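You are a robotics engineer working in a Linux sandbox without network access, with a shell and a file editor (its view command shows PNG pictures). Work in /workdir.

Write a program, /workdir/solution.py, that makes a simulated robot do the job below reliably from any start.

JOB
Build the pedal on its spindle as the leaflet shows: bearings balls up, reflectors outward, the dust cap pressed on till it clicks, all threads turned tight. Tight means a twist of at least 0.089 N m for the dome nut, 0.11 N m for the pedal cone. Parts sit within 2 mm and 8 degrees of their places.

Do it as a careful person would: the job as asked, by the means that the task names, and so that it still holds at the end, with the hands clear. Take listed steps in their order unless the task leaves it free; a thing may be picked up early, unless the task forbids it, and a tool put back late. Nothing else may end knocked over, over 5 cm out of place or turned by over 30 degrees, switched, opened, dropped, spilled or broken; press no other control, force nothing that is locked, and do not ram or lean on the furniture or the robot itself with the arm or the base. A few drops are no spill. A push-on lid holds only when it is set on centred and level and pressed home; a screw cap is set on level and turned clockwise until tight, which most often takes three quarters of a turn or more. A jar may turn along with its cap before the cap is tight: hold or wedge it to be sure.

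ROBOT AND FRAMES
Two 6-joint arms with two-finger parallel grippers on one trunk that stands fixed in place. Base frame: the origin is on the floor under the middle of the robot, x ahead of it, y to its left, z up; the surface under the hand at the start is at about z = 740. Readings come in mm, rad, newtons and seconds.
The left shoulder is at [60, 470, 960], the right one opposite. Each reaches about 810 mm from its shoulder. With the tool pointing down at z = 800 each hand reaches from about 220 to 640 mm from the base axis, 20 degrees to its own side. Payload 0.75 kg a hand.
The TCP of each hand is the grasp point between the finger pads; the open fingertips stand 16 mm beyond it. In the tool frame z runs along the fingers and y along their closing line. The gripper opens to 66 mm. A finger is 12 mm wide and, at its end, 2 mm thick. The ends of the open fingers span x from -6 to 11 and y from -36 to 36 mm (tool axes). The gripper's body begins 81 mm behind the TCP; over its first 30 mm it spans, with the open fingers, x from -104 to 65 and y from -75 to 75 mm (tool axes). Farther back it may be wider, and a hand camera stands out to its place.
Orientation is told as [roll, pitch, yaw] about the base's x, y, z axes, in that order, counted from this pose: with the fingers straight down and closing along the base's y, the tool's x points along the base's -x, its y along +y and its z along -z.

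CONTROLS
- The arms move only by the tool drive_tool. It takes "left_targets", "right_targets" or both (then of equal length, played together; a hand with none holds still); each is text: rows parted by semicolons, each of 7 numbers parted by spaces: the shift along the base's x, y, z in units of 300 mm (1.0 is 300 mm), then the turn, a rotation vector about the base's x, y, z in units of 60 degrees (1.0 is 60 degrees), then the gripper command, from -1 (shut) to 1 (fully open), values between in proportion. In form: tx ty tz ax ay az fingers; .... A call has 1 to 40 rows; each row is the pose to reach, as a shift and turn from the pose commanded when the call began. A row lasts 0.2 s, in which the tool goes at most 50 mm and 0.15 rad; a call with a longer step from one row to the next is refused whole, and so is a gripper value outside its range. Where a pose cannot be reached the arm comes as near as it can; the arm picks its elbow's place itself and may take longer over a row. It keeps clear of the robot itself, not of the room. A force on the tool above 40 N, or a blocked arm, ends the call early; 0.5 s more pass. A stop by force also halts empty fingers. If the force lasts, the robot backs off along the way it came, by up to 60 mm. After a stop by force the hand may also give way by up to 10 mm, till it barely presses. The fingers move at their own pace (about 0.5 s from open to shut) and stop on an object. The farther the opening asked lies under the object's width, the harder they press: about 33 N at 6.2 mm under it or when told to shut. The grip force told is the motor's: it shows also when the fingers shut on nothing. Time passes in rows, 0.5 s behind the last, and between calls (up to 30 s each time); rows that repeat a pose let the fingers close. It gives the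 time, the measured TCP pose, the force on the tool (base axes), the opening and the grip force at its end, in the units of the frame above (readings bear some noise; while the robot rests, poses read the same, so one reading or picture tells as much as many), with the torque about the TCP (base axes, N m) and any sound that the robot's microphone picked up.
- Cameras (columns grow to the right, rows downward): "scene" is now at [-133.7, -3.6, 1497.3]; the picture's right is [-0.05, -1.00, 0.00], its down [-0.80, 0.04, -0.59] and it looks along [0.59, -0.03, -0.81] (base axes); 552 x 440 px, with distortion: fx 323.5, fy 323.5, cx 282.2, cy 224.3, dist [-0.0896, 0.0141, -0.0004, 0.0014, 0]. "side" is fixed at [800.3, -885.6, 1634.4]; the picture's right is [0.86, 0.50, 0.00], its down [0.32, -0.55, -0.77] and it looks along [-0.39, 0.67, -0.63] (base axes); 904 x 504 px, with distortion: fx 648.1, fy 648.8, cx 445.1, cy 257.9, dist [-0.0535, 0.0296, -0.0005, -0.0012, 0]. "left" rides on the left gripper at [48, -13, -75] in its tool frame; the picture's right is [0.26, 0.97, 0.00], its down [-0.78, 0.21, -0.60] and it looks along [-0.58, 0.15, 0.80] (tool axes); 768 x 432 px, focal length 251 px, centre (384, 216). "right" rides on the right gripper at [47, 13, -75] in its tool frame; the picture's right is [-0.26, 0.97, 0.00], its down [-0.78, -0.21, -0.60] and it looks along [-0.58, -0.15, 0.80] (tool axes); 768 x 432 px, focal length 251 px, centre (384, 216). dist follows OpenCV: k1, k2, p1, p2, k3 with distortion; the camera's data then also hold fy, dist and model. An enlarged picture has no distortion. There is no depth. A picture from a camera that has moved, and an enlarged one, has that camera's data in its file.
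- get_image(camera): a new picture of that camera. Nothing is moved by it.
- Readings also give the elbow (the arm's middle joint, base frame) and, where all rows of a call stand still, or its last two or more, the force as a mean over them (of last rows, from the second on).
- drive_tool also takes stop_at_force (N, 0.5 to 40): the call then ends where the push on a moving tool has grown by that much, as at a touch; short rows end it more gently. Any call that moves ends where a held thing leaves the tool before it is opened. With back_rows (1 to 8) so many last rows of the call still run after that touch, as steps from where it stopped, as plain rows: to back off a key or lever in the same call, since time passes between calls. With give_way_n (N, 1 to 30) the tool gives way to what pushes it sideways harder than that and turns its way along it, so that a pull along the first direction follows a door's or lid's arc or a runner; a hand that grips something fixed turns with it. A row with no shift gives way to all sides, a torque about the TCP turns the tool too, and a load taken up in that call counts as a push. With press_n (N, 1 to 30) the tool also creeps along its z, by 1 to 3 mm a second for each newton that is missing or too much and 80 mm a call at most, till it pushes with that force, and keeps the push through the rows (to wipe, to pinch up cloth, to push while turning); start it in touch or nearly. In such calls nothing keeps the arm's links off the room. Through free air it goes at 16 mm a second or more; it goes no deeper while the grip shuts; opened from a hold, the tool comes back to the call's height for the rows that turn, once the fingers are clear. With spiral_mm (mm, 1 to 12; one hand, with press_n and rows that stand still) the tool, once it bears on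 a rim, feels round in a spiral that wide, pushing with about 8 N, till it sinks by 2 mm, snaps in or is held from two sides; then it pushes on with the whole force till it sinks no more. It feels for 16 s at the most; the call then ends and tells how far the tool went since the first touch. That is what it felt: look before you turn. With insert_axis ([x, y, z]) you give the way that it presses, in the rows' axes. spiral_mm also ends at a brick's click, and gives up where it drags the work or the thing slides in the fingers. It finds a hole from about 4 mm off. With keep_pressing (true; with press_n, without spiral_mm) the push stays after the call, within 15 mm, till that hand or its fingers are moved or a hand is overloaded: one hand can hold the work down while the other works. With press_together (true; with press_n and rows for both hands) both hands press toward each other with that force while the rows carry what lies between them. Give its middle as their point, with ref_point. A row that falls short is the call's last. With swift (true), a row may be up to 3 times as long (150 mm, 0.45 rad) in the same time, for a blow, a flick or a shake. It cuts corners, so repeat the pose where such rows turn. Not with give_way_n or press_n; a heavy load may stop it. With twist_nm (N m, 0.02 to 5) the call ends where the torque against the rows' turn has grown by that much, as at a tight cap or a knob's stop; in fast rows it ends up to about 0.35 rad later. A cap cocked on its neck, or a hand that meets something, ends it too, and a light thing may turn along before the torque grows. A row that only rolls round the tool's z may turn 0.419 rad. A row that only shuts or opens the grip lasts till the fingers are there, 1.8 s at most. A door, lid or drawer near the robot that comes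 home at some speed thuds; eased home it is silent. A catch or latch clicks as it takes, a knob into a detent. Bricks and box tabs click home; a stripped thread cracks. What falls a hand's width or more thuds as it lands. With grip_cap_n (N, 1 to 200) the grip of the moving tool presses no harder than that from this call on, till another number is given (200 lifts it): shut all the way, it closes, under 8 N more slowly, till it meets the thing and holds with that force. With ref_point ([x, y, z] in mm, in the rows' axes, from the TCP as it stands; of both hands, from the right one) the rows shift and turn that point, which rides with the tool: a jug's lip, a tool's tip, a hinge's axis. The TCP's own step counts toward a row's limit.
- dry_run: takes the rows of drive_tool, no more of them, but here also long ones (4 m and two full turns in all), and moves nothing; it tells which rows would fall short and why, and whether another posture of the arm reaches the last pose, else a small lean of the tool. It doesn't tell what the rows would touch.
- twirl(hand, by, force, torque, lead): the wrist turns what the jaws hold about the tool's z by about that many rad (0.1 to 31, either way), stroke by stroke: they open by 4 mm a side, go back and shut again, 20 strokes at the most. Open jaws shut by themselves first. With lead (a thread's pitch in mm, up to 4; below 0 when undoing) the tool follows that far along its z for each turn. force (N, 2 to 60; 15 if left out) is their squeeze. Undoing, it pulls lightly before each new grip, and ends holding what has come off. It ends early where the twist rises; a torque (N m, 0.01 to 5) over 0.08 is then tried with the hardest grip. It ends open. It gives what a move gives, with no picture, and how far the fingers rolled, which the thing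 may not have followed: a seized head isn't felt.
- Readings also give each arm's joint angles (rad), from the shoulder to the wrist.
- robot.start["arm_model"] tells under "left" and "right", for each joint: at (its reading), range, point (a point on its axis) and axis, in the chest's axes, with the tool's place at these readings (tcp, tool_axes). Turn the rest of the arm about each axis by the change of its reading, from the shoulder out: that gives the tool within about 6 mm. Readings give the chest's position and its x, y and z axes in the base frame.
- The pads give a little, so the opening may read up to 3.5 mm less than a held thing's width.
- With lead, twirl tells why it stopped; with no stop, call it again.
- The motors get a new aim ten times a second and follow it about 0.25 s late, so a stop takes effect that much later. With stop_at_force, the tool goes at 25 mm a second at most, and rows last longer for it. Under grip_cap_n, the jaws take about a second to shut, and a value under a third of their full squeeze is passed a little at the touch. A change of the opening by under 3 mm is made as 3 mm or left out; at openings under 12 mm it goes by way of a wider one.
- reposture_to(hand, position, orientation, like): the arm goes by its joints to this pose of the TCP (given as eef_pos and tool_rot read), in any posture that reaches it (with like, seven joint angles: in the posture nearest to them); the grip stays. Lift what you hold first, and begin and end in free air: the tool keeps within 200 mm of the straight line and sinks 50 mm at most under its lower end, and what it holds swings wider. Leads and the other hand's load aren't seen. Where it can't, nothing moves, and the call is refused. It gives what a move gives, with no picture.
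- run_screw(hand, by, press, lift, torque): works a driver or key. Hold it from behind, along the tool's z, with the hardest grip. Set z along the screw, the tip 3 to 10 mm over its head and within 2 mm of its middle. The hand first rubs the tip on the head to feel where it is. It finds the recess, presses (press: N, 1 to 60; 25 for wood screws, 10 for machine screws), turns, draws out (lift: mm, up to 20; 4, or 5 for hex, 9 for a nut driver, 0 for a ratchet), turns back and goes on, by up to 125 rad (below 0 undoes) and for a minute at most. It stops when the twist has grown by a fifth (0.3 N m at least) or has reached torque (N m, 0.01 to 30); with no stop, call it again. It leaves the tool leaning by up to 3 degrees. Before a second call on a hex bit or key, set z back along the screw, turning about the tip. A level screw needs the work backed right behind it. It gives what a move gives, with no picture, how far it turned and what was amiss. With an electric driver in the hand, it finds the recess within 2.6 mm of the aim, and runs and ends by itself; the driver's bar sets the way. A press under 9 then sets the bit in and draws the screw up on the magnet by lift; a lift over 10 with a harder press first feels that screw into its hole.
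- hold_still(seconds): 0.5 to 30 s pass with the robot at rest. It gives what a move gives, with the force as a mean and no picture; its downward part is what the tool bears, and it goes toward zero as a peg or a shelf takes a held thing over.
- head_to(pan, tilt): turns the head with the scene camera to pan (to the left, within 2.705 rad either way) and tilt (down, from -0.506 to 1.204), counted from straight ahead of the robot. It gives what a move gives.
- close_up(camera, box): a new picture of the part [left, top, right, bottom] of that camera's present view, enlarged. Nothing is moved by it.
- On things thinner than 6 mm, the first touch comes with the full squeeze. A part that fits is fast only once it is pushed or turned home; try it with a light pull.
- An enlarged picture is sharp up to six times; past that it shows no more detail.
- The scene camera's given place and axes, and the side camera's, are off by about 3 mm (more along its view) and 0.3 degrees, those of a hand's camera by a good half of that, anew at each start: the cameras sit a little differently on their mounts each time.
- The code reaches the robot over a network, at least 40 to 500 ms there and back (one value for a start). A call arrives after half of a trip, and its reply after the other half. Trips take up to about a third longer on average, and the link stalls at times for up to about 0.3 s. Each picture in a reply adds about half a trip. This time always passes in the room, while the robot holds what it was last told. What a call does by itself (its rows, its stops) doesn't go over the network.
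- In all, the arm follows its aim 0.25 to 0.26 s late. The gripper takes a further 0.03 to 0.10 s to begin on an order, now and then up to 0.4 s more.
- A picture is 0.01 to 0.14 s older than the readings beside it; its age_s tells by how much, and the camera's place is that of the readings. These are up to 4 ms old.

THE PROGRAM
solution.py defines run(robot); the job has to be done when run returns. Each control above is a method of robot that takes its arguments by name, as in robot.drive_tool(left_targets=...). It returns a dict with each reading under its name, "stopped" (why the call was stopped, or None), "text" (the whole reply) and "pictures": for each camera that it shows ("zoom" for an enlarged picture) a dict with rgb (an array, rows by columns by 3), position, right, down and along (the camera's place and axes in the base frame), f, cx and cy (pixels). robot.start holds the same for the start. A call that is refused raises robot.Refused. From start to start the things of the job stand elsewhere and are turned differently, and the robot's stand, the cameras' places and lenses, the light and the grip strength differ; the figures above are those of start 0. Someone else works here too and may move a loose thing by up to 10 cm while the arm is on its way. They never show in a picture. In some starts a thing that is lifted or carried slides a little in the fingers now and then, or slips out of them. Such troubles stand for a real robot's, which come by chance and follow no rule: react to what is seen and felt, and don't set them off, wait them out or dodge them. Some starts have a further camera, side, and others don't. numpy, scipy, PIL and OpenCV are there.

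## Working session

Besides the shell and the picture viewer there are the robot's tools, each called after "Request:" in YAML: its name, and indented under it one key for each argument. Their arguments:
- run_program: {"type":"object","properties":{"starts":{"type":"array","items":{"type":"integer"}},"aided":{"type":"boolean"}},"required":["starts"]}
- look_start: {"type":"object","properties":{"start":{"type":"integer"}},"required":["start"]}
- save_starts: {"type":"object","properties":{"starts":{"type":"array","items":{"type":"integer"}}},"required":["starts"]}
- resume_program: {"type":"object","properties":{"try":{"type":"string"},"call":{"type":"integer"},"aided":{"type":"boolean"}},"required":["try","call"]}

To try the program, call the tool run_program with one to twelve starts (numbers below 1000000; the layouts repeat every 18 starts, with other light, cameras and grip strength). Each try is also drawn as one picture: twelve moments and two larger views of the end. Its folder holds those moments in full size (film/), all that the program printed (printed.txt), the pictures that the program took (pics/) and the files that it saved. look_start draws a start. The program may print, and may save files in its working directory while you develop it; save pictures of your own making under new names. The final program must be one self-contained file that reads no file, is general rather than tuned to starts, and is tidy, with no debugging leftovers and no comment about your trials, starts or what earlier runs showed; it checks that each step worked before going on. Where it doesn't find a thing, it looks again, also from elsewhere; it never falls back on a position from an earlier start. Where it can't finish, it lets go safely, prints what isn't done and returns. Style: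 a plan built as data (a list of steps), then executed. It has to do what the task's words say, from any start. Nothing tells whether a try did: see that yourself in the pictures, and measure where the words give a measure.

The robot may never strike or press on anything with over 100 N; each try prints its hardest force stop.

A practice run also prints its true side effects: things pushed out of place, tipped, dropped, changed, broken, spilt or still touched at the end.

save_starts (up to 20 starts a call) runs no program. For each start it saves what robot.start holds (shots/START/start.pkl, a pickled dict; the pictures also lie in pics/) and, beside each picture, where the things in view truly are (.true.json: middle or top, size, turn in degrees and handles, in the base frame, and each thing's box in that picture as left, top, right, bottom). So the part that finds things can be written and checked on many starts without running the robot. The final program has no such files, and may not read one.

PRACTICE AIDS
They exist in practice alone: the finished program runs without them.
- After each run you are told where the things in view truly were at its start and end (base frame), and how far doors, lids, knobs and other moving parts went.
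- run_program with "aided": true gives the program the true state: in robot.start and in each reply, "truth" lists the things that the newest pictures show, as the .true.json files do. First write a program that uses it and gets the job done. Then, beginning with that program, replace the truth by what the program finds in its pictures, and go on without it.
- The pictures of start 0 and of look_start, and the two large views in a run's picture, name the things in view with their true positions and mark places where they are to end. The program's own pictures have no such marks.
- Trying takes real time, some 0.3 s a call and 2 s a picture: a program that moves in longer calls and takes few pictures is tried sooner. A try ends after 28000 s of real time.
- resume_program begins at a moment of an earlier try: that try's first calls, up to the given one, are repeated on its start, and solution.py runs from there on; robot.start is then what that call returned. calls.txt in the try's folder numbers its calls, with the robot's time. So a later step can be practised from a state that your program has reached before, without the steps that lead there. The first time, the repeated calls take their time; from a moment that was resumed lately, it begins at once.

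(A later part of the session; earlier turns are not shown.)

View /workdir/v/m.png

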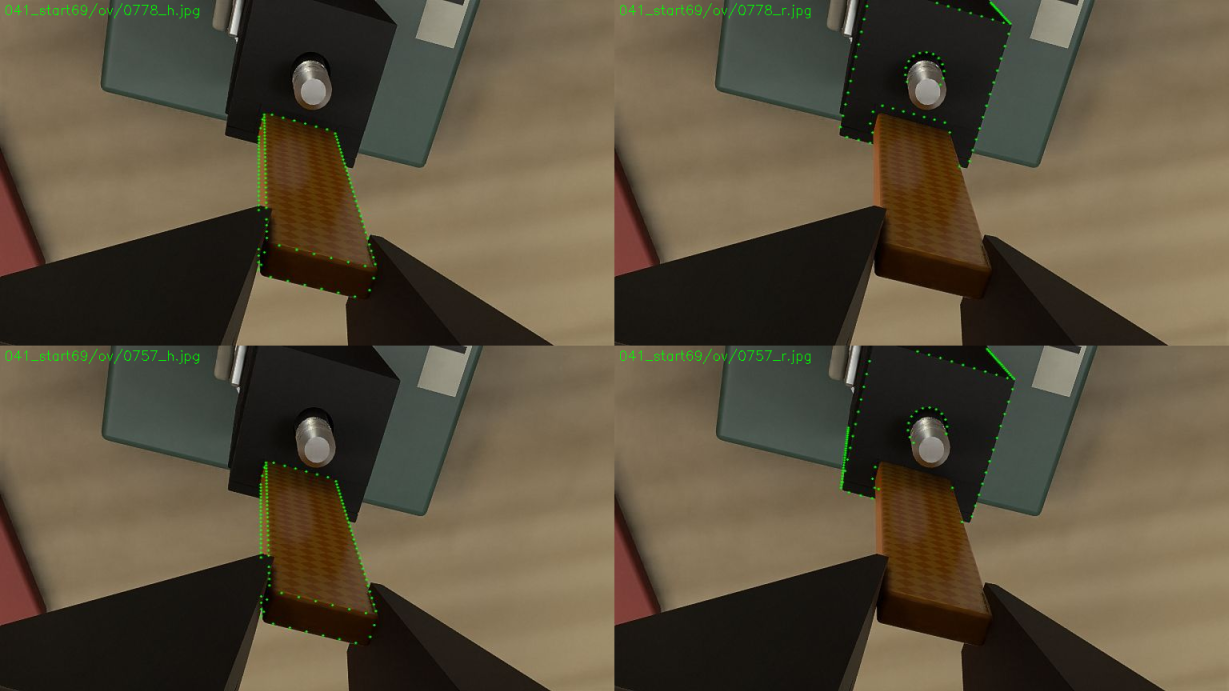

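```bash
cd /workdir && wc -l src/*.py && cat src/70_skills.py
```

```text
   127 src/10_geometry.py
   233 src/20_shape.py
   254 src/25_models.py
   271 src/30_fit.py
   359 src/40_arm.py
   132 src/45_finding.py
   171 src/50_bench.py
   257 src/60_planning.py
   585 src/70_skills.py
    61 src/80_plan.py
  2450 total
# ---------------------------------------------------------------- handling things

ATTEMPTS = 7
CRUISE = TABLE + 170      # at this height the fingers pass over all the parts and the spindle


class Worker:
    """Carries out one step of the plan, looking as it goes. It finds both arms parked and leaves them so."""

    def __init__(self, bench, step):
        self.bench, self.step = bench, step
        self.arm, self.move = bench.arms[0], None

    def work(self):
        raise NotImplementedError

    def carry_out(self):
        """Does the work, starting over after each mishap. Tells whether it got done."""
        mishaps = (Trouble, self.bench.robot.Refused, ValueError)
        for attempt in range(ATTEMPTS):
            try:
                if attempt:
                    self.recover(attempt)
                self.work()
                self.park()
                return True
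            except mishaps as mishap:
                print(f"{self.step.title}: {mishap}")
        for action in (self.unload, self.park):
            with suppress(*mishaps):
                action()
        return False

    def unload(self):
        self.release()

    def recover(self, attempt):
        self.unload()
        self.park()
        self.bench.track_landmarks()

    def travel(self, goal):
        """A quick move to the goal by the lowest way that keeps clear of everything."""
        arm, room = self.arm, Room(self.bench)
        ends, routes = (arm.hand, goal), []

        def margin(q):
            hand = arm.linkage.real(arm.linkage.forward(q))
            wanted = min(20, *(0.4 * norm(difference(hand, end) * [1, 1, 0.5, 80, 80, 80]) for end in ends))
            return min(room.gaps(hand, max(arm.gap, arm.opening), arm.load)) - wanted

        lowest = CRUISE if norm((goal - arm.hand)[:2, 3]) > 100 else min(end[2, 3] for end in ends)
        for level, inward in itertools.product(np.r_[lowest, lowest + 20:1030:25], (0, 60)):
            vias = [shifted(end, (-inward * (end[0, 3] > 380), 0, max(0, level - end[2, 3]))) for end in ends]
            path = arm.route(*[via for via, end in zip(vias, ends) if norm(via - end) > 1], goal)
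            routes.append((min(map(margin, path[:-2]), default=0), path))
            if routes[-1][0] >= 0:
                break
        expect(arm.follow(max(routes, key=lambda route: route[0])[1]))

    def withdraw(self, distance):
        expect(self.arm.glide(self.arm.hand @ pose((0, 0, -distance)), 9))

    def park(self):
        arm = self.arm
        if not arm.load and Room(self.bench).gaps(arm.hand, arm.gap)[0] < 6:
            self.withdraw(30)
        if norm(arm.hand - arm.home) > 60:
            self.travel(arm.home)
        arm.go_home()

    def use(self, arm):
        if arm is not self.arm and norm(self.arm.hand - self.arm.home) > 60:
            self.park()
        if arm is not self.arm or norm(arm.hand - arm.home) < 60:
            arm.go_home()       # a stop of the other arm may have shifted its aim
        self.arm = arm

    def scout(self, part):
        """Looks for a part from straight above with the hands' cameras, first where it was last."""
        bench = self.bench
        areas = [np.array([x, y, TABLE]) for x, y in (part.place[:2], *itertools.product((290, 440, 590), range(-480, 481, 160)))]
        for middle in sorted(areas, key=lambda area: norm(area - part.place)):
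            views = [(arm, pose(middle + 290 * UP, tool_axes(azimuth, 0.15)) @ inverse(arm.mount))
                     for arm in bench.arms for azimuth in np.arange(24) * WHOLE / 24]
            arm, hand = min(views, key=lambda view: view[0].linkage.strain(view[1]))
            if arm.linkage.strain(hand) < np.inf and min(Room(bench).gaps(hand, FULL_OPENING)) > 20:
                self.use(arm)
                arm.opening = FULL_OPENING
                self.travel(hand)
                body = bench.match(part, bench.look(arm, bench.landmark_near(middle), middle + box(210, 220, 0), 0))
                if body.support > FOUND:
                    return part.adopt(body)
        raise Trouble(f"the {part.name} was not found")

    def approach(self, part, plan):
        """Brings a hand before the part, and plans anew until the part lies as the plan took it to."""
        for _ in range(4):
            self.move, planned = plan(), part.corners
            self.use(self.move.arm)
            self.arm.opening = self.move.opening + 12
            self.travel(part.pose @ self.move.hold @ pose((0, 0, -65)))
            self.bench.study(self.arm, part, afresh=True)
            if KDTree(planned).query(part.corners)[0].max() < 4 and norm(planned - part.corners, axis=1).max() < 8:
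                return
        raise Trouble(f"the {part.name} could not be made out")

    def grasp(self, part):
        arm, move = self.arm, self.move
        arm.opening = move.opening
        for back, across, up, tilt in ((20, 1.5, 4, 2), (0, 0.8, 0.3 + 0.25 * move.grip.slack, 1.2)):
            expect(arm.glide(part.pose @ move.hold @ pose((0, 0, -back - 2)), 10))
            self.bench.study(arm, part, afresh=False)
            arm.settle(part.pose @ move.hold @ pose((0, 0, -back)), across=across, up=up, tilt=tilt)
        arm.set_fingers(move.grip.width - part.kind.squeeze)
        if not self.gripping or arm.gap > move.grip.width + 1.5:
            raise Trouble(f"the fingers missed the {part.name}")

    @property
    def gripping(self):
        return self.arm.gap > max(1.5, self.move.grip.width - 3.5) and self.arm.read("gripper_force") > 3

    def pick(self, part, lift):
        self.grasp(part)
        arm, pinch = self.arm, pose(self.move.grip.point, self.move.hold[:3, :3])
        held = inverse(arm.hand) @ part.pose @ pinch
        held = pose(held[:3, 3] * (1, 0, 1), swung(held, 1, (0, 1, 0))[:3, :3]) @ inverse(pinch)
        arm.part, arm.load = part, part.moved(held)
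        expect(arm.glide(raised(arm.hand, lift), 5))
        self.check_load(afresh=True)

    def check_load(self, sight=None, afresh=False):
        """Finds how the part sits between the fingers. It may slide and tip, but a large change must show clearly."""
        arm, load, grip = self.arm, self.arm.load, self.move.grip
        if not self.gripping:
            raise Trouble(f"the {load.name} left the fingers")
        view = Sight([sight.pictures[-1] if sight else arm.picture(carry(arm.hand, load.surroundings(8)))], arm.mount)
        screens = fingers_at(arm.gap) + [body.moved(inverse(arm.hand) @ body.pose) for body in (self.bench.jig, *self.bench.fitted)]
        tip, proof = (0.6, 0.2) if grip.point[2] > 20 else (3, 0.1)
        play = doubt_at(np.diag([1.0, 0.25, 1.0, tip * DEG, 3 * DEG, DEG]) ** 2, load.place - carry(load.pose, grip.point))
        best = load.moved(spread=play / 100)
        fit([view], [best], screens, (3,))
        for doubtful in (1, 9):
            body = load.moved(spread=doubtful * play)
            gain = settle_on(view, [body], body, screens) - best.support
            if gain > min(0.1 * norm(body.place - load.place), proof) * (not afresh):
                best = body
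            if best.support > 0.5:
                break
        if best.support < 0.35:
            raise Trouble(f"the {load.name} does not sit right in the fingers")
        load.pose, load.support = best.pose, best.support

    def release(self, opening=None):
        arm = self.arm
        if arm.part:
            arm.part.pose, arm.part.spread = arm.hand @ arm.load.pose, doubt(2, 2, 3, 3)
        arm.part = arm.load = None
        if self.move:
            arm.set_fingers(opening or max(arm.opening, self.move.opening))

    def put_down(self):
        """Leaves the held part at the move's goal on the table."""
        arm, bench, goal, part = self.arm, self.bench, self.move.goal, self.arm.part
        self.travel(raised(goal @ inverse(arm.load.pose), 25))
        bench.look(arm, bench.landmark_near(goal[:3, 3]), needed=0)
        with suppress(Trouble):
            self.check_load()
        arm.settle(raised(goal @ inverse(arm.load.pose), 12), across=3, up=2, tilt=1.2)
        expect(arm.glide(raised(goal, 2) @ inverse(arm.load.pose), 3, free=False))
        arm.dip(arm.load.place, (arm.hand @ arm.load.pose - goal)[2, 3] + 1)
        self.release()
        on_rim = tilt_of(goal) > 1.2
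        axes = swung(goal, 2, unit(goal[:3, 2] * (1, 1, 0)) if on_rim else UP)[:3, :3]
        part.pose = bench.ground.rested(part.shape, axes, part.middle[None])[0]
        part.spread, part.perches = doubt(5, 0, 0, 5 * bool(part.kind.period or on_rim)), []
        if on_rim:
            part.swap_ends()
            part.inverted = False
        self.withdraw(65)
        bench.study(arm, part, afresh=True)


class Surveyor(Worker):
    """Finds the things on the table."""

    def work(self):
        self.bench.survey()

    def recover(self, attempt):
        self.park()


class Hauler(Worker):
    """Slides the jig along the table, by its collar, to where the arms work well on it."""

    def work(self):
        for _ in range(6):
            move = Planner(self.bench, self.bench.jig).towing()
            if not move:
                break
            self.tow(move)

    def tow(self, move):
        jig = self.bench.jig
        self.approach(jig, lambda: move)
        self.grasp(jig)
        arm = self.arm
        start, hold = arm.hand, inverse(jig.pose) @ arm.hand
        for _ in range(2):
            way = (move.goal @ hold - arm.hand)[:3, 3] * (1, 1, 0)
< truncated lines 254-303 >
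...able if need be."""
        bench, part, step = self.bench, self.part, self.step
        for _ in range(5):
            self.approach(part, lambda: Planner(bench, part).next_move(bench.jig.pose @ step.seat, step.depth))
            self.pick(part, 30 + step.depth * self.is_on(part.pose))
            if self.move.final:
                self.site, self.seat = inverse(bench.jig.pose) @ self.move.goal, self.move.goal
                return
            self.put_down()
        raise Trouble(f"the {part.name} could not be taken as it must go on")

    def is_on(self, frame, play=3.0, above=0.0):
        """Whether the part, at this pose, is on its spindle, stud or slot."""
        offset = (frame - self.bench.jig.pose @ self.step.seat)[:3, 3]
        return norm(offset[:2]) < play and -3 < offset[2] < self.step.depth + above

    @property
    def carrying(self):
        return bool(self.arm.load) and self.gripping and not self.is_on(self.arm.hand @ self.arm.load.pose)

    def unload(self):
        if not self.carrying:
            return self.release()
        self.move = Planner(self.bench, self.part).putting_away(self.move)
        self.put_down()

    def recover(self, attempt):
        """Gets the hand clear, with the part if that may do, and finds out where things are."""
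        bench, part = self.bench, self.part
        if not (self.carrying and self.move.final and attempt % 2):
            self.unload()
        self.park()
        was_near, was_on, self.height = self.is_on(part.pose, 25, 60), self.height is not None, None
        bench.track_landmarks()
        if self.arm.load or part.seat is not None:
            return
        if was_near and self.move.final and self.seen_on():
            self.height = None if was_on and not part.kind.threaded else max(0, (part.pose - self.seat)[2, 3])
            return
        self.park()
        if not bench.seek(part, bench.glance(around(part.place, 130))) or attempt % 3 == 0:
            self.scout(part)

    def seen_on(self):
        """Goes to look whether the part has stayed on the pedal."""
        self.seat = self.bench.jig.pose @ self.site
        self.use(self.move.arm)
        self.travel(raised(self.seat, self.step.depth + 25) @ self.move.hold)
        return self.unseated(self.step.depth) < np.inf and self.is_on(self.part.pose, above=2)

    def inspect(self):
        """Looks at the held part and at what it goes on."""
        arm, bench = self.arm, self.bench
        held = arm.load.moved(arm.hand @ arm.load.pose)
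        sight = bench.look(arm, bench.jig, np.vstack([held.surroundings(6), around(held.place - 8 * UP, 20)]))
        self.check_load(sight)
        guide, self.seat = bench.guide(self.step), bench.jig.pose @ self.site
        if guide is not bench.jig:
            nominal = bench.jig.pose @ guide.seat
            last, guide.pose = guide.pose, nominal
            seen = bench.refit(sight, guide, doubt(0.5, 0.15, 0.2, 2))
            guide.pose = seen.pose if seen.support > 0.5 else last
            self.seat = guide.pose @ inverse(nominal) @ self.seat

    @property
    def offset(self):
        """How far the held part is from its seat."""
        return (self.arm.hand @ self.arm.load.pose - self.seat)[:3, 3]

    def line_up(self, spot, aim):
        """Hovers just over a spot, told from the seat, until a look confirms the aim. Tells where it is headed."""
        arm = self.arm
        for again in range(4):
            above = arm.swung_up(shifted(self.seat, spot) @ inverse(arm.load.pose), arm.load.place, 3)
            if norm(arm.miss(above, arm.load.place)[:3]) > 4:
                expect(arm.glide(raised(above, 0.5)))
            if arm.settle(above, arm.load.place, aim * (1 + 0.3 * again), up=1.5) and again:
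                break
            self.inspect()
            if self.offset[2] < spot[2] - 2.2:
                break
        return (arm.swung_up(arm.hand, arm.load.place, spot[2] - self.offset[2]) @ arm.load.pose - self.seat)[:3, 3]

    def lowest(self):
        """How near to its seat the held part can be taken before the hand meets something."""
        hand, room = self.seat @ inverse(self.arm.load.pose), Room(self.bench)
        for level in np.arange(0, 22, 0.5):
            fingers, gripper = room.gaps(raised(hand, level), self.move.grip.width)
            if fingers > 0.3 and gripper > 5:
                break
        return level

    def backs_off(self):
        """Lifts the held part a little, and tells whether it came; a tight fit does not."""
        start = self.arm.hand
        expect(self.arm.glide(raised(start, 6), free=False))
        return (self.arm.hand - start)[2, 3] > 2.5

    def pass_gate(self, gate):
        """Takes the held part down past an edge on which it could catch. Tells whether the hand can go on with it."""
        arm, height, misses = self.arm, gate.z - self.step.z, []
        centres_itself = gate is not self.step.gates[0] and not self.part.kind.period
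        for _ in range(5 if centres_itself else 10):
            headed = self.line_up(likeliest_hole(misses) + height * UP, gate.aim)
            if self.lowest() > height:
                return False
            arm.dip(arm.load.place, self.offset[2] - height + min(4.5, height))
            self.inspect()
            if norm(self.offset[:2]) < 1.8 and (self.offset[2] < height - 2.2 or self.part.kind.threaded):
                return True
            if not self.backs_off():
                return False
            misses.append(headed)
        if centres_itself:
            return False
        raise Trouble(f"the {self.part.name} would not go on")

    def descend(self, level):
        """Lowers the held part, in stages too short to strip it from the fingers. Tells whether it got this low."""
        arm, stuck = self.arm, 0
        for _ in range(25):
            if self.offset[2] < level + 1.2 or stuck > 1:
                break
            stage = max(self.offset[2] - 11, level - 0.7)
            expect(arm.glide(raised(self.seat, stage) @ inverse(arm.load.pose), 4, free=False, push=-1.5 * UP))
            if self.offset[2] > stage + 5:
                stuck = 0 if self.backs_off() else stuck + 1
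                self.inspect()
            elif stage < level:
                break
        return self.offset[2] < level + 5

    def engage(self):
        """Brings the held part over its place and past the gates. Tells whether the hand can go on with it."""
        step = self.step
        self.travel(raised(self.bench.jig.pose @ self.site, step.depth + 22) @ inverse(self.arm.load.pose))
        self.inspect()
        for gate in step.gates:
            level = gate.z - step.z + 7
            if gate is not step.gates[0] and self.offset[2] > level + 6:
                if not self.descend(level):
                    return False
                self.inspect()
            if not self.pass_gate(gate):
                return False
        return True

    def put_on(self):
        if self.engage():
            self.descend(self.lowest())
        self.height = max(self.offset[2], 0)
        self.release()

    def push_down(self, goal):
        """Takes the hand straight down to the goal, pushing the harder the more it is held up, and firmly at last."""
        arm, force = self.arm, 0.0
        for _ in range(40):
            height = (arm.hand - goal)[2, 3]
            stage = max(height - min(9, HARDEST_PUSH + 4 - force), -1)
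            arm.glide(raised(goal, stage), 4, free=False, push=-min(force + 6 * (height < 1), HARDEST_PUSH) * UP)
            reached = (arm.hand - goal)[2, 3]
            if self.pressed(height) or force == HARDEST_PUSH and reached > height - 0.3:
                return
            force = np.clip(force + np.clip(0.7 * (reached - stage - 0.5), -5, 5) + 2 * (stage < 0), 0, HARDEST_PUSH)

    def pressed(self, height):
        return height < 1

    def tamp(self):
        """Presses the part home with the fingertips, and tells how far short of that they stayed."""
        move = Planner(self.bench, self.part).tamping(self.seat, self.arm)
        goal, tip = move.goal @ move.hold, carry(inverse(move.hold), move.grip.point)
        self.use(move.arm)
        arm = self.arm
        arm.opening = move.opening + 6
        if norm(arm.miss(goal, tip) * [1, 1, 0, 30, 30, 30]) > 5:
            self.travel(raised(goal, self.height + 25))
            self.bench.look(arm, self.bench.jig)
        expect(arm.glide(raised(goal, self.height + 5)))
        self.bench.look(arm, self.bench.jig, around(carry(arm.hand, tip), 25))
        arm.settle(raised(goal, self.height + 5), tip, across=0.7, up=2)
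        arm.set_fingers(move.grip.width)
        self.push_down(goal)
        short = max(0, -arm.miss(goal, tip)[2])
        expect(arm.glide(raised(arm.hand, 6), free=False, opening=move.opening + 12))
        self.withdraw(20)
        return short

    def unseated(self, height):
        """Looks how far the part is from its seat; it may have stayed this high above it, and askew."""
        bench, part, fits = self.bench, self.part, []
        part.pose, askew = raised(self.seat, height / 2), np.clip(30 / part.shape.bounds[0][2], 2, 14)
        sight = bench.look(self.arm, bench.jig, part.surroundings(10 + height / 2))
        for level in np.arange(0, height + 1.5, 3):
            part.pose = raised(self.seat, level)
            body = bench.refit(sight, part, doubt(0.5, 1.5, askew if level else 2, 4), 4 if part.kind is NUT else 1)
            if body.support > 0.5 and sight.likeness(body, bench.bodies(part)) > 0.25:
                fits.append((body.support + 0.07 * (not level), body))
        part.pose = self.seat
        if not fits:
            return np.inf
        part.adopt(max(fits, key=lambda entry: entry[0])[1])
        miss = difference(part.pose, self.seat)
        return norm(miss[:5] * [0.6, 0.6, 1 if miss[2] > 0 else 0.5, 12, 12])

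    def finish(self):
        if self.height < self.part.kind.drop + 8 and not self.part.kind.tight:
            self.withdraw(25)
            if self.unseated(self.height) < 1.3 and self.pressed(0):
                return
        for _ in range(3):
            felt, seen = self.tamp(), self.unseated(3)
            if (2 * felt + seen) / 3 < 1.5:
                return
            if seen == np.inf:
                break
            self.height = felt
        raise Trouble(f"the {self.part.name} is not in its seat")


class Snapper(Fitter):
    """Fits a part that clicks when it is home."""

    def put_on(self):
        for arm in self.bench.arms:
            arm.sounds = ""
        super().put_on()

    def pressed(self, height):
        return any(sound in arm.sounds for arm in self.bench.arms for sound in ("snap", "click"))

    def finish(self):
        super().finish()
        if not self.pressed(0):
            print(f"{self.step.title}: it is in its seat and was pressed hard, but no click was heard")


class Screwer(Fitter):
    """Fits a threaded part and turns it tight. One whose ends look alike may take only the other way up."""

    turns = 0.0

    @property
    def loose(self):
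        """An opening in which the fingers turn freely about the part."""
        return 2 * self.part.kind.radius + 5.5

    def put_on(self):
        self.engage()
        self.height = self.offset[2]

    def regrip(self):
        """Lets the part go, turns the wrist back and takes the part again."""
        arm, bench, part, centred = self.arm, self.bench, self.part, self.arm.hand
        self.release(self.loose)
        arm.settle(raised(centred, 0.5), across=1.5, up=2, tilt=2)
        expect(arm.roll(-SIXTH * ((arm.q[5] + STROKE_END + 0.1) // SIXTH)))
        for _ in range(2):
            part.pose = upright(*self.seat[:2, 3], part.place[2], yaw_of(part.pose))
            seen = bench.refit(bench.look(arm, bench.jig, part.surroundings(10)), part, doubt(0.7, 1, 1, 5), 3)
            if seen.support < FOUND:
                raise Trouble(f"the {part.name} came off its thread")
            alike = (upright(*seen.place, yaw_of(seen.pose) + yaw) for yaw in np.arange(0, WHOLE, part.kind.period or DEG))
            part.pose = min(alike, key=lambda frame: norm(frame @ self.move.hold - arm.hand))
            hand = part.pose @ self.move.hold
            if (arm.hand - hand)[2, 3] < 9:
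                break
            expect(arm.glide(raised(hand, 6)))
        arm.settle(hand, across=0.6, up=0.7)
        arm.set_fingers(self.move.grip.width - (4 if part.kind.period else 9))
        arm.part, arm.load = part, part.moved(inverse(arm.hand) @ part.pose)

    def stroke(self):
        """Turns the held part as far as the wrist goes, slowly and firmly near its seat. Tells whether it met resistance."""
        arm, start, resisted = self.arm, self.arm.q[5], False
        pace, limit, opening = (0.04, 0.12, 0) if self.offset[2] < 2 else (0.3, 0.07, arm.opening)
        arm.set_fingers(opening, bearing=6)
        while arm.q[5] < STROKE_END - 0.1 and not resisted:
            angle = min(STROKE_END - arm.q[5], 39 * pace)
            resisted = arm.roll(angle, pace, THREAD_PITCH * angle / WHOLE, twist_nm=limit) or arm.twist > limit + 0.07
        self.turns += (arm.q[5] - start) / WHOLE
        return resisted

    def tighten(self):
        """Turns on in small steps with the hardest grip, and tells whether the wrist then bears the step's twist."""
        arm, felt = self.arm, [0.1]
        arm.set_fingers(0, bearing=6)
        while len(felt) < 15 and self.gripping:
            arm.roll(np.clip(0.2 * (self.step.twist - felt[-1]), 0.012, 0.035))
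            felt.append(arm.twist)
            if np.mean(felt[-2:]) > self.step.twist:
                return True
        return False

    def turn_home(self):
        """Turns the part until it has borne the twist in two grips running. Tells whether it did."""
        self.turns, borne = 0.0, 0
        for _ in range(24):
            if self.arm.load and abs(self.arm.gap + 1 - self.move.grip.width) < 1.3:
                borne = borne + 1 if (borne or self.stroke()) and self.offset[2] < 3 and self.tighten() else 0
            if borne == 2 or self.turns > self.step.turns + 1.7 and not borne:
                break
            self.regrip()
        return borne == 2

    def take_off(self):
        """Lifts off a part that found no thread, and leaves it on the table to be turned over."""
        self.regrip()
        expect(self.arm.glide(raised(self.arm.hand, 25), 3, free=False))
        self.inspect()
        self.part.inverted = self.carrying
        self.unload()

    def finish(self):
        part = self.part
        if not self.turn_home():
            if part.kind.reversible and self.offset[2] < 3:
                self.take_off()
            raise Trouble(f"the {part.name} would not turn tight")
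        self.release(self.loose)
        self.withdraw(25)
        if self.unseated(0) > 1.8:
            raise Trouble(f"the {part.name} is not in its seat")
```

```bash
cd /workdir && cat src/40_arm.py
```

```text
# ---------------------------------------------------------------- the arms

FLANGE = ry(-np.pi / 2) @ TOOL_DOWN
JOINT_LOW = np.array([-2.6, -1.2, 0.62, -1.5, 0.22, -2.85])
JOINT_HIGH = np.array([2.6, 1.16, 2.7, 1.5, 2.1, 2.85])
FULL_OPENING = 66.0
FINGER_TIP = 16.5
GRIPPER = gripper_shape()
COMPLIANCE = 1 / np.array([130e3, 265e3, 230e3, 120e3, 120e3, 15e3])
FINGERS = {side: finger_shape(side) for side in (1, -1)}


class Trouble(Exception):
    """A step did not go as it should."""


def expect(stopped):
    if stopped:
        raise Trouble(stopped)


def fingers_at(opening):
    """Both fingers, in the tool's axes."""
    return [Body(shape, pose((0, side * opening / 2, 0))) for side, shape in FINGERS.items()]


def enlarged(robot, camera, lens, points):
    """An enlarged picture that holds these points, which are given in the camera's axes."""
    pixels = np.clip(lens.project(points), 0, lens.size)
    low, high = pixels.min(0), pixels.max(0)
    half = lens.size * max(1 / 6, *((high - low) / lens.size)) / 2
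    middle = np.clip((low + high) / 2, half, lens.size - half)
    box = [int(round(value)) for value in (*(middle - half), *(middle + half))]
    return Picture(robot.close_up(camera=camera, box=box)["pictures"]["zoom"])


class Linkage:
    """An arm's geometry, and a filter that learns how the real hand strays from the one it reads."""

    # joint offsets, sag under load, twist of the hand, shift of the table, twist at this posture
    SPREAD = np.r_[[0.025] * 6, [0.02] * 4, [1.5] * 3, [0.01] * 3, [6, 6, 3], [0.8] * 3, [0.005] * 3]

    def __init__(self, shoulder):
        self.shoulder = np.array(shoulder, float)
        self.errors = np.zeros(len(self.SPREAD))
        self.doubt = np.diag(self.SPREAD ** 2)
        self.posture = np.zeros(6)

    def forward(self, q):
        upper = rz(q[0]) @ ry(q[1])
        fore = upper @ ry(q[2] - np.pi / 2)
        hand = fore @ rx(q[3]) @ ry(q[4]) @ rx(q[5])
        return pose(self.shoulder + upper @ [60, 0, 300] + 300 * fore[:, 0] + 200 * hand[:, 0], hand @ FLANGE)

    def wrist(self, frame):
        return frame[:3, 3] - 200 * frame[:3, 2] - self.shoulder

    def joints(self, frame):
        wrist, upper = self.wrist(frame), np.hypot(60, 300)
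        span, waist = norm(wrist), np.arctan2(wrist[1], wrist[0])
        rise = np.arcsin(wrist[2] / span)
        upper_rise = rise + np.arccos(min(1, (upper ** 2 + span ** 2 - 300 ** 2) / (2 * upper * span)))
        fore_rise = rise - np.arccos(min(1, (300 ** 2 + span ** 2 - upper ** 2) / (600 * span)))
        lift = np.arctan2(300, 60) - upper_rise
        m = (rz(waist) @ ry(-fore_rise)).T @ frame[:3, :3] @ FLANGE.T
        return np.array([waist, lift, np.pi / 2 - fore_rise - lift, np.arctan2(m[1, 0], -m[2, 0]),
                         np.arccos(np.clip(m[0, 0], -1, 1)), np.arctan2(m[0, 1], m[0, 2])])

    def jacobian(self, q, point=(0, 0, 0)):
        """The twist of a point of the hand for each joint's turn."""
        upper = rz(q[0]) @ ry(q[1])
        fore = upper @ ry(q[2] - np.pi / 2)
        hand, elbow = self.forward(q), self.shoulder + upper @ [60, 0, 300]
        axes = np.array([UP, upper[:, 1], upper[:, 1], fore[:, 0], fore @ rx(q[3])[:, 1], hand[:3, 2]])
        pivots = np.array([self.shoulder] * 2 + [elbow] + [elbow + 300 * fore[:, 0]] * 3)
        return np.c_[np.cross(axes, carry(hand, point) - pivots), axes].T

    def loads(self, q):
        """How hard gravity pulls at each joint, from about -1 to 1."""
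        return -self.jacobian(q, (0, 0, -100))[2] / [500, 500, 300, 100, 100, 100]

    def real(self, told, errors=None):
        e = self.errors if errors is None else errors
        q = self.joints(told)
        bent = self.forward(q + e[:6] + np.r_[0, e[6:10], 0] * self.loads(q)) @ inverse(self.forward(q)) @ told
        return nudged(shifted(bent @ nudged(np.eye(4), e[10:16]), e[16:19]), e[19:])

    def to_tell(self, real):
        told = real
        for _ in range(4):
            told = nudged(told, difference(real, self.real(told)))
        return told

    def _rates(self, told):
        here = self.real(told)
        return np.array([difference(self.real(told, self.errors + step), here) for step in np.diag(self.SPREAD / 100)]).T * 100 / self.SPREAD

    def foresee(self, told):
        """The real pose, and its covariance, after the arm has come to this reading."""
        q = self.joints(told)
        kept = np.r_[np.ones(19), np.full(6, np.exp(-0.05 - norm(q - self.posture)))]
        self.errors, self.posture = self.errors * kept, q
        self.doubt = self.doubt * np.outer(kept, kept) + np.diag((1 - kept ** 2) * self.SPREAD ** 2)
        rates = self._rates(told)
        return self.real(told), rates @ self.doubt @ rates.T

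    def learn(self, told, real, covariance):
        before = self.errors
        for _ in range(2):
            rates = self._rates(told)
            gain = self.doubt @ rates.T @ np.linalg.inv(rates @ self.doubt @ rates.T + covariance)
            self.errors = before + gain @ (difference(real, self.real(told)) + rates @ (self.errors - before))
        self.doubt = self.doubt - gain @ rates @ self.doubt

    def strain(self, real):
        """A cost that grows as the joints near their limits at this pose, and is infinite past them."""
        q = self.joints(real) - self.errors[:6]
        margins = np.minimum(q - JOINT_LOW, JOINT_HIGH - q)
        return np.exp(-margins / 0.12).sum() + 0.06 * q[5] ** 2 if margins.min() > 0 else np.inf

    def eased(self, told, limit=590.0):
        """The pose, leant about the fingers as far as the arm needs to reach it."""
        for _ in range(40):
            wrist = self.wrist(told)
            if norm(wrist) <= limit + 0.5:
                break
            told = nudged(told, np.r_[0, 0, 0, unit(np.cross(told[:3, 2], wrist)) * min(0.1, (norm(wrist) - limit) / 200)])
        return told


class Bands:
    """Each joint sticks within a band about its aim. A filter learns where the bands lie."""

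    # a stray of the commanded pose, the bands' middles, their half widths
    SPREAD = np.r_[np.zeros(6), np.array([1, 8, 5, 2, 3, 1, 0.6, 4, 2.5, 1.2, 1.2, 0.8]) / 1000]

    def __init__(self, linkage):
        self.linkage = linkage
        self.errors, self.doubt = np.zeros(12), np.diag(self.SPREAD ** 2)

    def aim(self, q, ways=0):
        """Where to aim joints that are to come to q in these directions, or to stay there."""
        loads = self.linkage.loads(q)
        middle = loads * [0, 0.03, 0.006, 0.004, 0.004, 0] + self.errors[:6]
        half = [0.0024, 0.004, 0.006, 0.003, 0.0045, 0.0035] + abs(loads) * [0, 0.016, 0, 0, 0, 0] + self.errors[6:]
        return q - middle + ways * half

    def reset_stray(self, spread):
        self.doubt = block_diag(spread, self.doubt[6:, 6:])

    def learn(self, before, wanted, reached, ways):
        """Learns from a move through free air, and tells by which twist the commanded pose was off."""
        self.doubt += np.diag(self.SPREAD ** 2) * (0.004 + 0.2 * min(1, norm(wanted - before)))
        back, driven = np.linalg.pinv(self.linkage.jacobian(wanted)), abs(ways) == 1
        scatter = back @ doubt(0.35, 0.35, 0.09, 0.09) @ back.T + np.diag(self.SPREAD[6:12] / 3) ** 2
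        miss = reached - wanted - 0.7 * np.sqrt(np.diag(scatter)) * ways * (ways * (reached - before) < 0.0005)
        rates = np.c_[back, np.eye(6), -np.diag(ways)][driven]
        expected = rates @ self.doubt @ rates.T + scatter[driven][:, driven]
        gain, limit = self.doubt @ rates.T @ np.linalg.inv(expected), 3 * np.sqrt(np.diag(expected))
        step = gain @ np.clip(miss[driven], -limit, limit)
        self.errors = np.clip(self.errors + step[6:], -3.5 * self.SPREAD[6:], 3.5 * self.SPREAD[6:])
        self.doubt -= gain @ rates @ self.doubt
        return step[:6]


class Arm:
    """Moves one arm, allowing for its sag and friction."""

    def __init__(self, robot, name):
        self.robot, self.name, self.side = robot, name, 1 if name == "left" else -1
        self.linkage = Linkage((60, 470 * self.side, 960))
        self.sounds = ""
        self.note(robot.start)
        self.command = self.told
        self.lens = Picture(robot.start["pictures"][name])
        self.mount = self.told_mount = inverse(self.told) @ self.lens.told
        self.opening = FULL_OPENING
        self.bands = Bands(self.linkage)
        self.part = self.load = None        # what it holds, and its shape in the tool's axes
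        self.home = pose((300, 480 * self.side, 1010), TOOL_DOWN)

    def read(self, key):
        return np.array(self.reply[f"{self.name}_{key}"], float)

    def note(self, reply):
        self.reply = reply
        self.sounds += str(reply.get("heard") or "")
        self.told = pose(self.read("eef_pos"), Rotation.from_euler("xyz", self.read("tool_rot")).as_matrix() @ TOOL_DOWN)

    @property
    def q(self):
        return self.linkage.joints(self.told)

    @property
    def hand(self):
        return self.linkage.real(self.told)

    @property
    def gap(self):
        return float(self.read("finger_gap"))

    @property
    def twist(self):
        """The torque with which the wrist turns clockwise."""
        return -self.read("wrist_torque") @ self.told[:3, 2]

    def go_home(self):
        self.command = self.home
        self.bands.reset_stray(doubt(0, 0, 0, 0))
        self.note(self.robot.reposture_to(hand=self.name, position=list(self.home[:3, 3]), orientation=[0, 0, 0]))

    def take_over(self):
        """After a stop, the arm is aimed about where it stays put."""
        self.command = self.linkage.forward(self.bands.aim(self.q))
        self.bands.reset_stray(doubt(2, 4, 0.5, 0.3))

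    def drive(self, frames, opening=None, turn=0.147, **options):
        """Commands these poses in turn, then the opening. Tells why the arm stopped early, if it did."""
        dense, last = [], self.command
        for frame in frames:
            step = difference(frame, last)
            count = int(max(norm(step[:3]) / 49, norm(step[3:]) / turn)) + 1
            dense += [(nudged(last, step * (k + 1) / count), self.opening) for k in range(count)]
            last = frame
        if opening is not None:
            self.opening = float(np.clip(opening, 0, FULL_OPENING))
            dense.append((dense[-1][0], self.opening))
        for first in range(0, len(dense), 40):
            chunk = dense[first:first + 40]
            rows = [[*difference(frame, self.command) / np.repeat([300, 60 * DEG], 3), 2 * gap / FULL_OPENING - 1] for frame, gap in chunk]
            text = "; ".join(" ".join(f"{value:.6f}" for value in row) for row in rows)
            self.note(self.robot.drive_tool(**{f"{self.name}_targets": text}, **options))
            self.command = chunk[-1][0]
            if self.reply["stopped"]:
                self.take_over()
                return self.reply["stopped"]
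        return None

    def follow(self, path, free=True, push=(0, 0, 0), **options):
        """Takes the joints along the path, against a push in N; free tells that nothing is touched on the way."""
        path = np.vstack([self.q, path])
        ways = np.clip(np.diff(path, axis=0) / 0.0003, -1, 1)
        if len(path) > 2:
            ways = np.vstack([0.8 * ways[0], ways])
        aims = [self.bands.aim(q, way) + COMPLIANCE * (np.array(push) @ self.linkage.jacobian(q, (0, 0, FINGER_TIP))[:3])
                for q, way in zip(path[-len(ways):], ways)]
        stopped = self.drive([self.linkage.forward(q) for q in aims], **options)
        if free and not stopped:
            self.command = nudged(self.command, self.bands.learn(path[0], path[-1], self.q, ways[-1]))
        return stopped

    def route(self, *goals):
        """The joints' path for a quick move by way of these poses."""
        linkage, path = self.linkage, [self.q]
        for goal in goals:
            start, end = path[-1], linkage.joints(linkage.eased(linkage.to_tell(linkage.eased(goal, 594)), 596))
            frames = linkage.forward(start), linkage.forward(end)
            count = int(max(norm(frames[1][:3, 3] - frames[0][:3, 3]) / 32, max(abs(end - start)) / 0.13)) + 1
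            for share in np.arange(1, count + 1) / count:
                frame = linkage.forward(start + share * (end - start))
                frame[:3, 3] = frames[0][:3, 3] + share * (frames[1][:3, 3] - frames[0][:3, 3])
                path.append(linkage.joints(linkage.eased(frame, 596)))
        path.insert(-1, 0.2 * path[-2] + 0.8 * path[-1])
        return path[1:]

    def glide(self, goal, pace=5.0, **options):
        """A slow, straight move; the pace is in mm a row."""
        start = self.hand
        way = difference(goal, start)
        count = int(max(norm(way[:3]), 150 * norm(way[3:])) / pace) + 1
        frames = [nudged(start, way * (k + 1) / count) for k in range(count)]
        return self.follow([self.linkage.joints(self.linkage.eased(self.linkage.to_tell(frame), 597)) for frame in frames], **options)

    def miss(self, goal, point):
        """The twist about a point of the hand that would bring the hand to the goal."""
        return difference(goal @ pose(point), self.hand @ pose(point))

    def trim(self, wanted, rates):
        """One small step with as few joints as will do, since each that moves adds its own scatter."""
        steps = []
        for count in range(1, 7):
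            for chosen in map(list, itertools.combinations(range(6), count)):
                step = np.zeros(6)
                step[chosen] = np.linalg.lstsq(rates[:, chosen], wanted, rcond=None)[0]
                steps.append((np.sum((rates @ step - wanted) ** 2) + 0.35 * (count + (2 in chosen)), step))
        return self.follow([self.q + min(steps, key=lambda option: option[0])[1]])

    def settle(self, goal, point=(0, 0, FINGER_TIP), across=0.6, up=0.8, tilt=0.9, tries=14):
        """Steps until a point of the hand is where the goal puts it; up counts along the shoulder's swing.

        Tells whether it was there from the first.
        """
        scale = np.diag(1 / np.array([across, across, up, tilt * DEG, tilt * DEG, 0.7 * DEG]))
        swing = self.linkage.jacobian(self.q, point)[:3, 1]
        scale[:2, 2] = -swing[:2] / swing[2] / across
        places = []
        for attempt in range(tries):
            shares = scale @ self.miss(goal, point)
            if max(norm(shares[:2]), abs(shares[2]), norm(shares[3:])) < 1 + 0.05 * attempt:
                return attempt == 0
            places.append(self.told[:3, 3])
            if attempt > 4 and np.ptp(places[-6:], axis=0).max() < 0.4:
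                break
            expect(self.trim(shares, scale @ self.linkage.jacobian(self.q, point)))
        return False

    def swung_up(self, hand, point, height):
        """The hand's pose when the shoulder alone has raised a point of it by this height."""
        q = self.linkage.joints(hand)
        q[1] += height / self.linkage.jacobian(q, point)[2, 1]
        return self.linkage.forward(q)

    def dip(self, point, depth):
        """Lowers a point of the hand by the shoulder alone, which keeps it best on its line. If held up, it pushes lightly."""
        level = carry(self.told, point)[2] - depth
        for more in (0.5, 3.0):
            left = carry(self.told, point)[2] - level
            if left > 1.5:
                expect(self.follow([self.linkage.joints(self.swung_up(self.told, point, -(left + more) * k / 3)) for k in (1, 2, 3)], free=False))

    def roll(self, angle, pace=0.4, sink=0.0, **options):
        """Turns the wrist alone, clockwise, by so many rad a row; the hand may sink as it turns."""
        count = int(abs(angle) / pace) + 1
        frames = [self.command @ pose((0, 0, share * sink), rz(share * angle)) for share in np.arange(1, count + 1) / count]
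        return self.drive(frames, turn=pace, **options)

    def set_fingers(self, opening, bearing=0.0):
        """Relaxes the joints first, or the fingers' jolt would set them sliding. The hand may bear down with so many N."""
        for _ in range(3):
            if not self.follow([self.q], free=False, push=-bearing * UP, opening=opening):
                return

    def picture(self, points=None):
        """A picture from the hand's camera, enlarged on these points if any are given."""
        if points is None:
            picture = Picture(self.robot.get_image(camera=self.name)["pictures"][self.name])
        else:
            picture = enlarged(self.robot, self.name, self.lens, carry(inverse(self.hand @ self.mount), points))
        told = picture.told @ inverse(self.told_mount)
        if norm(difference(told, self.told) * [1, 1, 1, 100, 100, 100]) > 0.7:
            self.told = told
        return picture

    def sight(self, pictures):
        """The hand camera's pictures, from where it is thought to be."""
        hand, covariance = self.linkage.foresee(self.told)
        riders = [body.moved(inverse(self.mount) @ body.pose) for body in fingers_at(self.gap) + [self.load] if body]
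        return Sight(pictures, hand @ self.mount, doubt_at(covariance, hand[:3, :3] @ self.mount[:3, 3]), riders)

    def align_camera(self):
        """Finds by the fingers' edges how the camera sits on the hand."""
        picture = self.picture(carry(self.hand, [(0, side * (self.gap / 2 + 17), 0) for side in FINGERS]))
        view = self.told_mount[:3, 2]
        spread = doubt(1.1, 1.1, 0.1, 0.1) + block_diag(6 * np.outer(view, view), np.zeros((3, 3)))
        sight = Sight([picture], self.told_mount, spread)
        if settle_on(sight, fingers_at(self.gap), sight) > 0.7:
            self.mount = sight.pose
```

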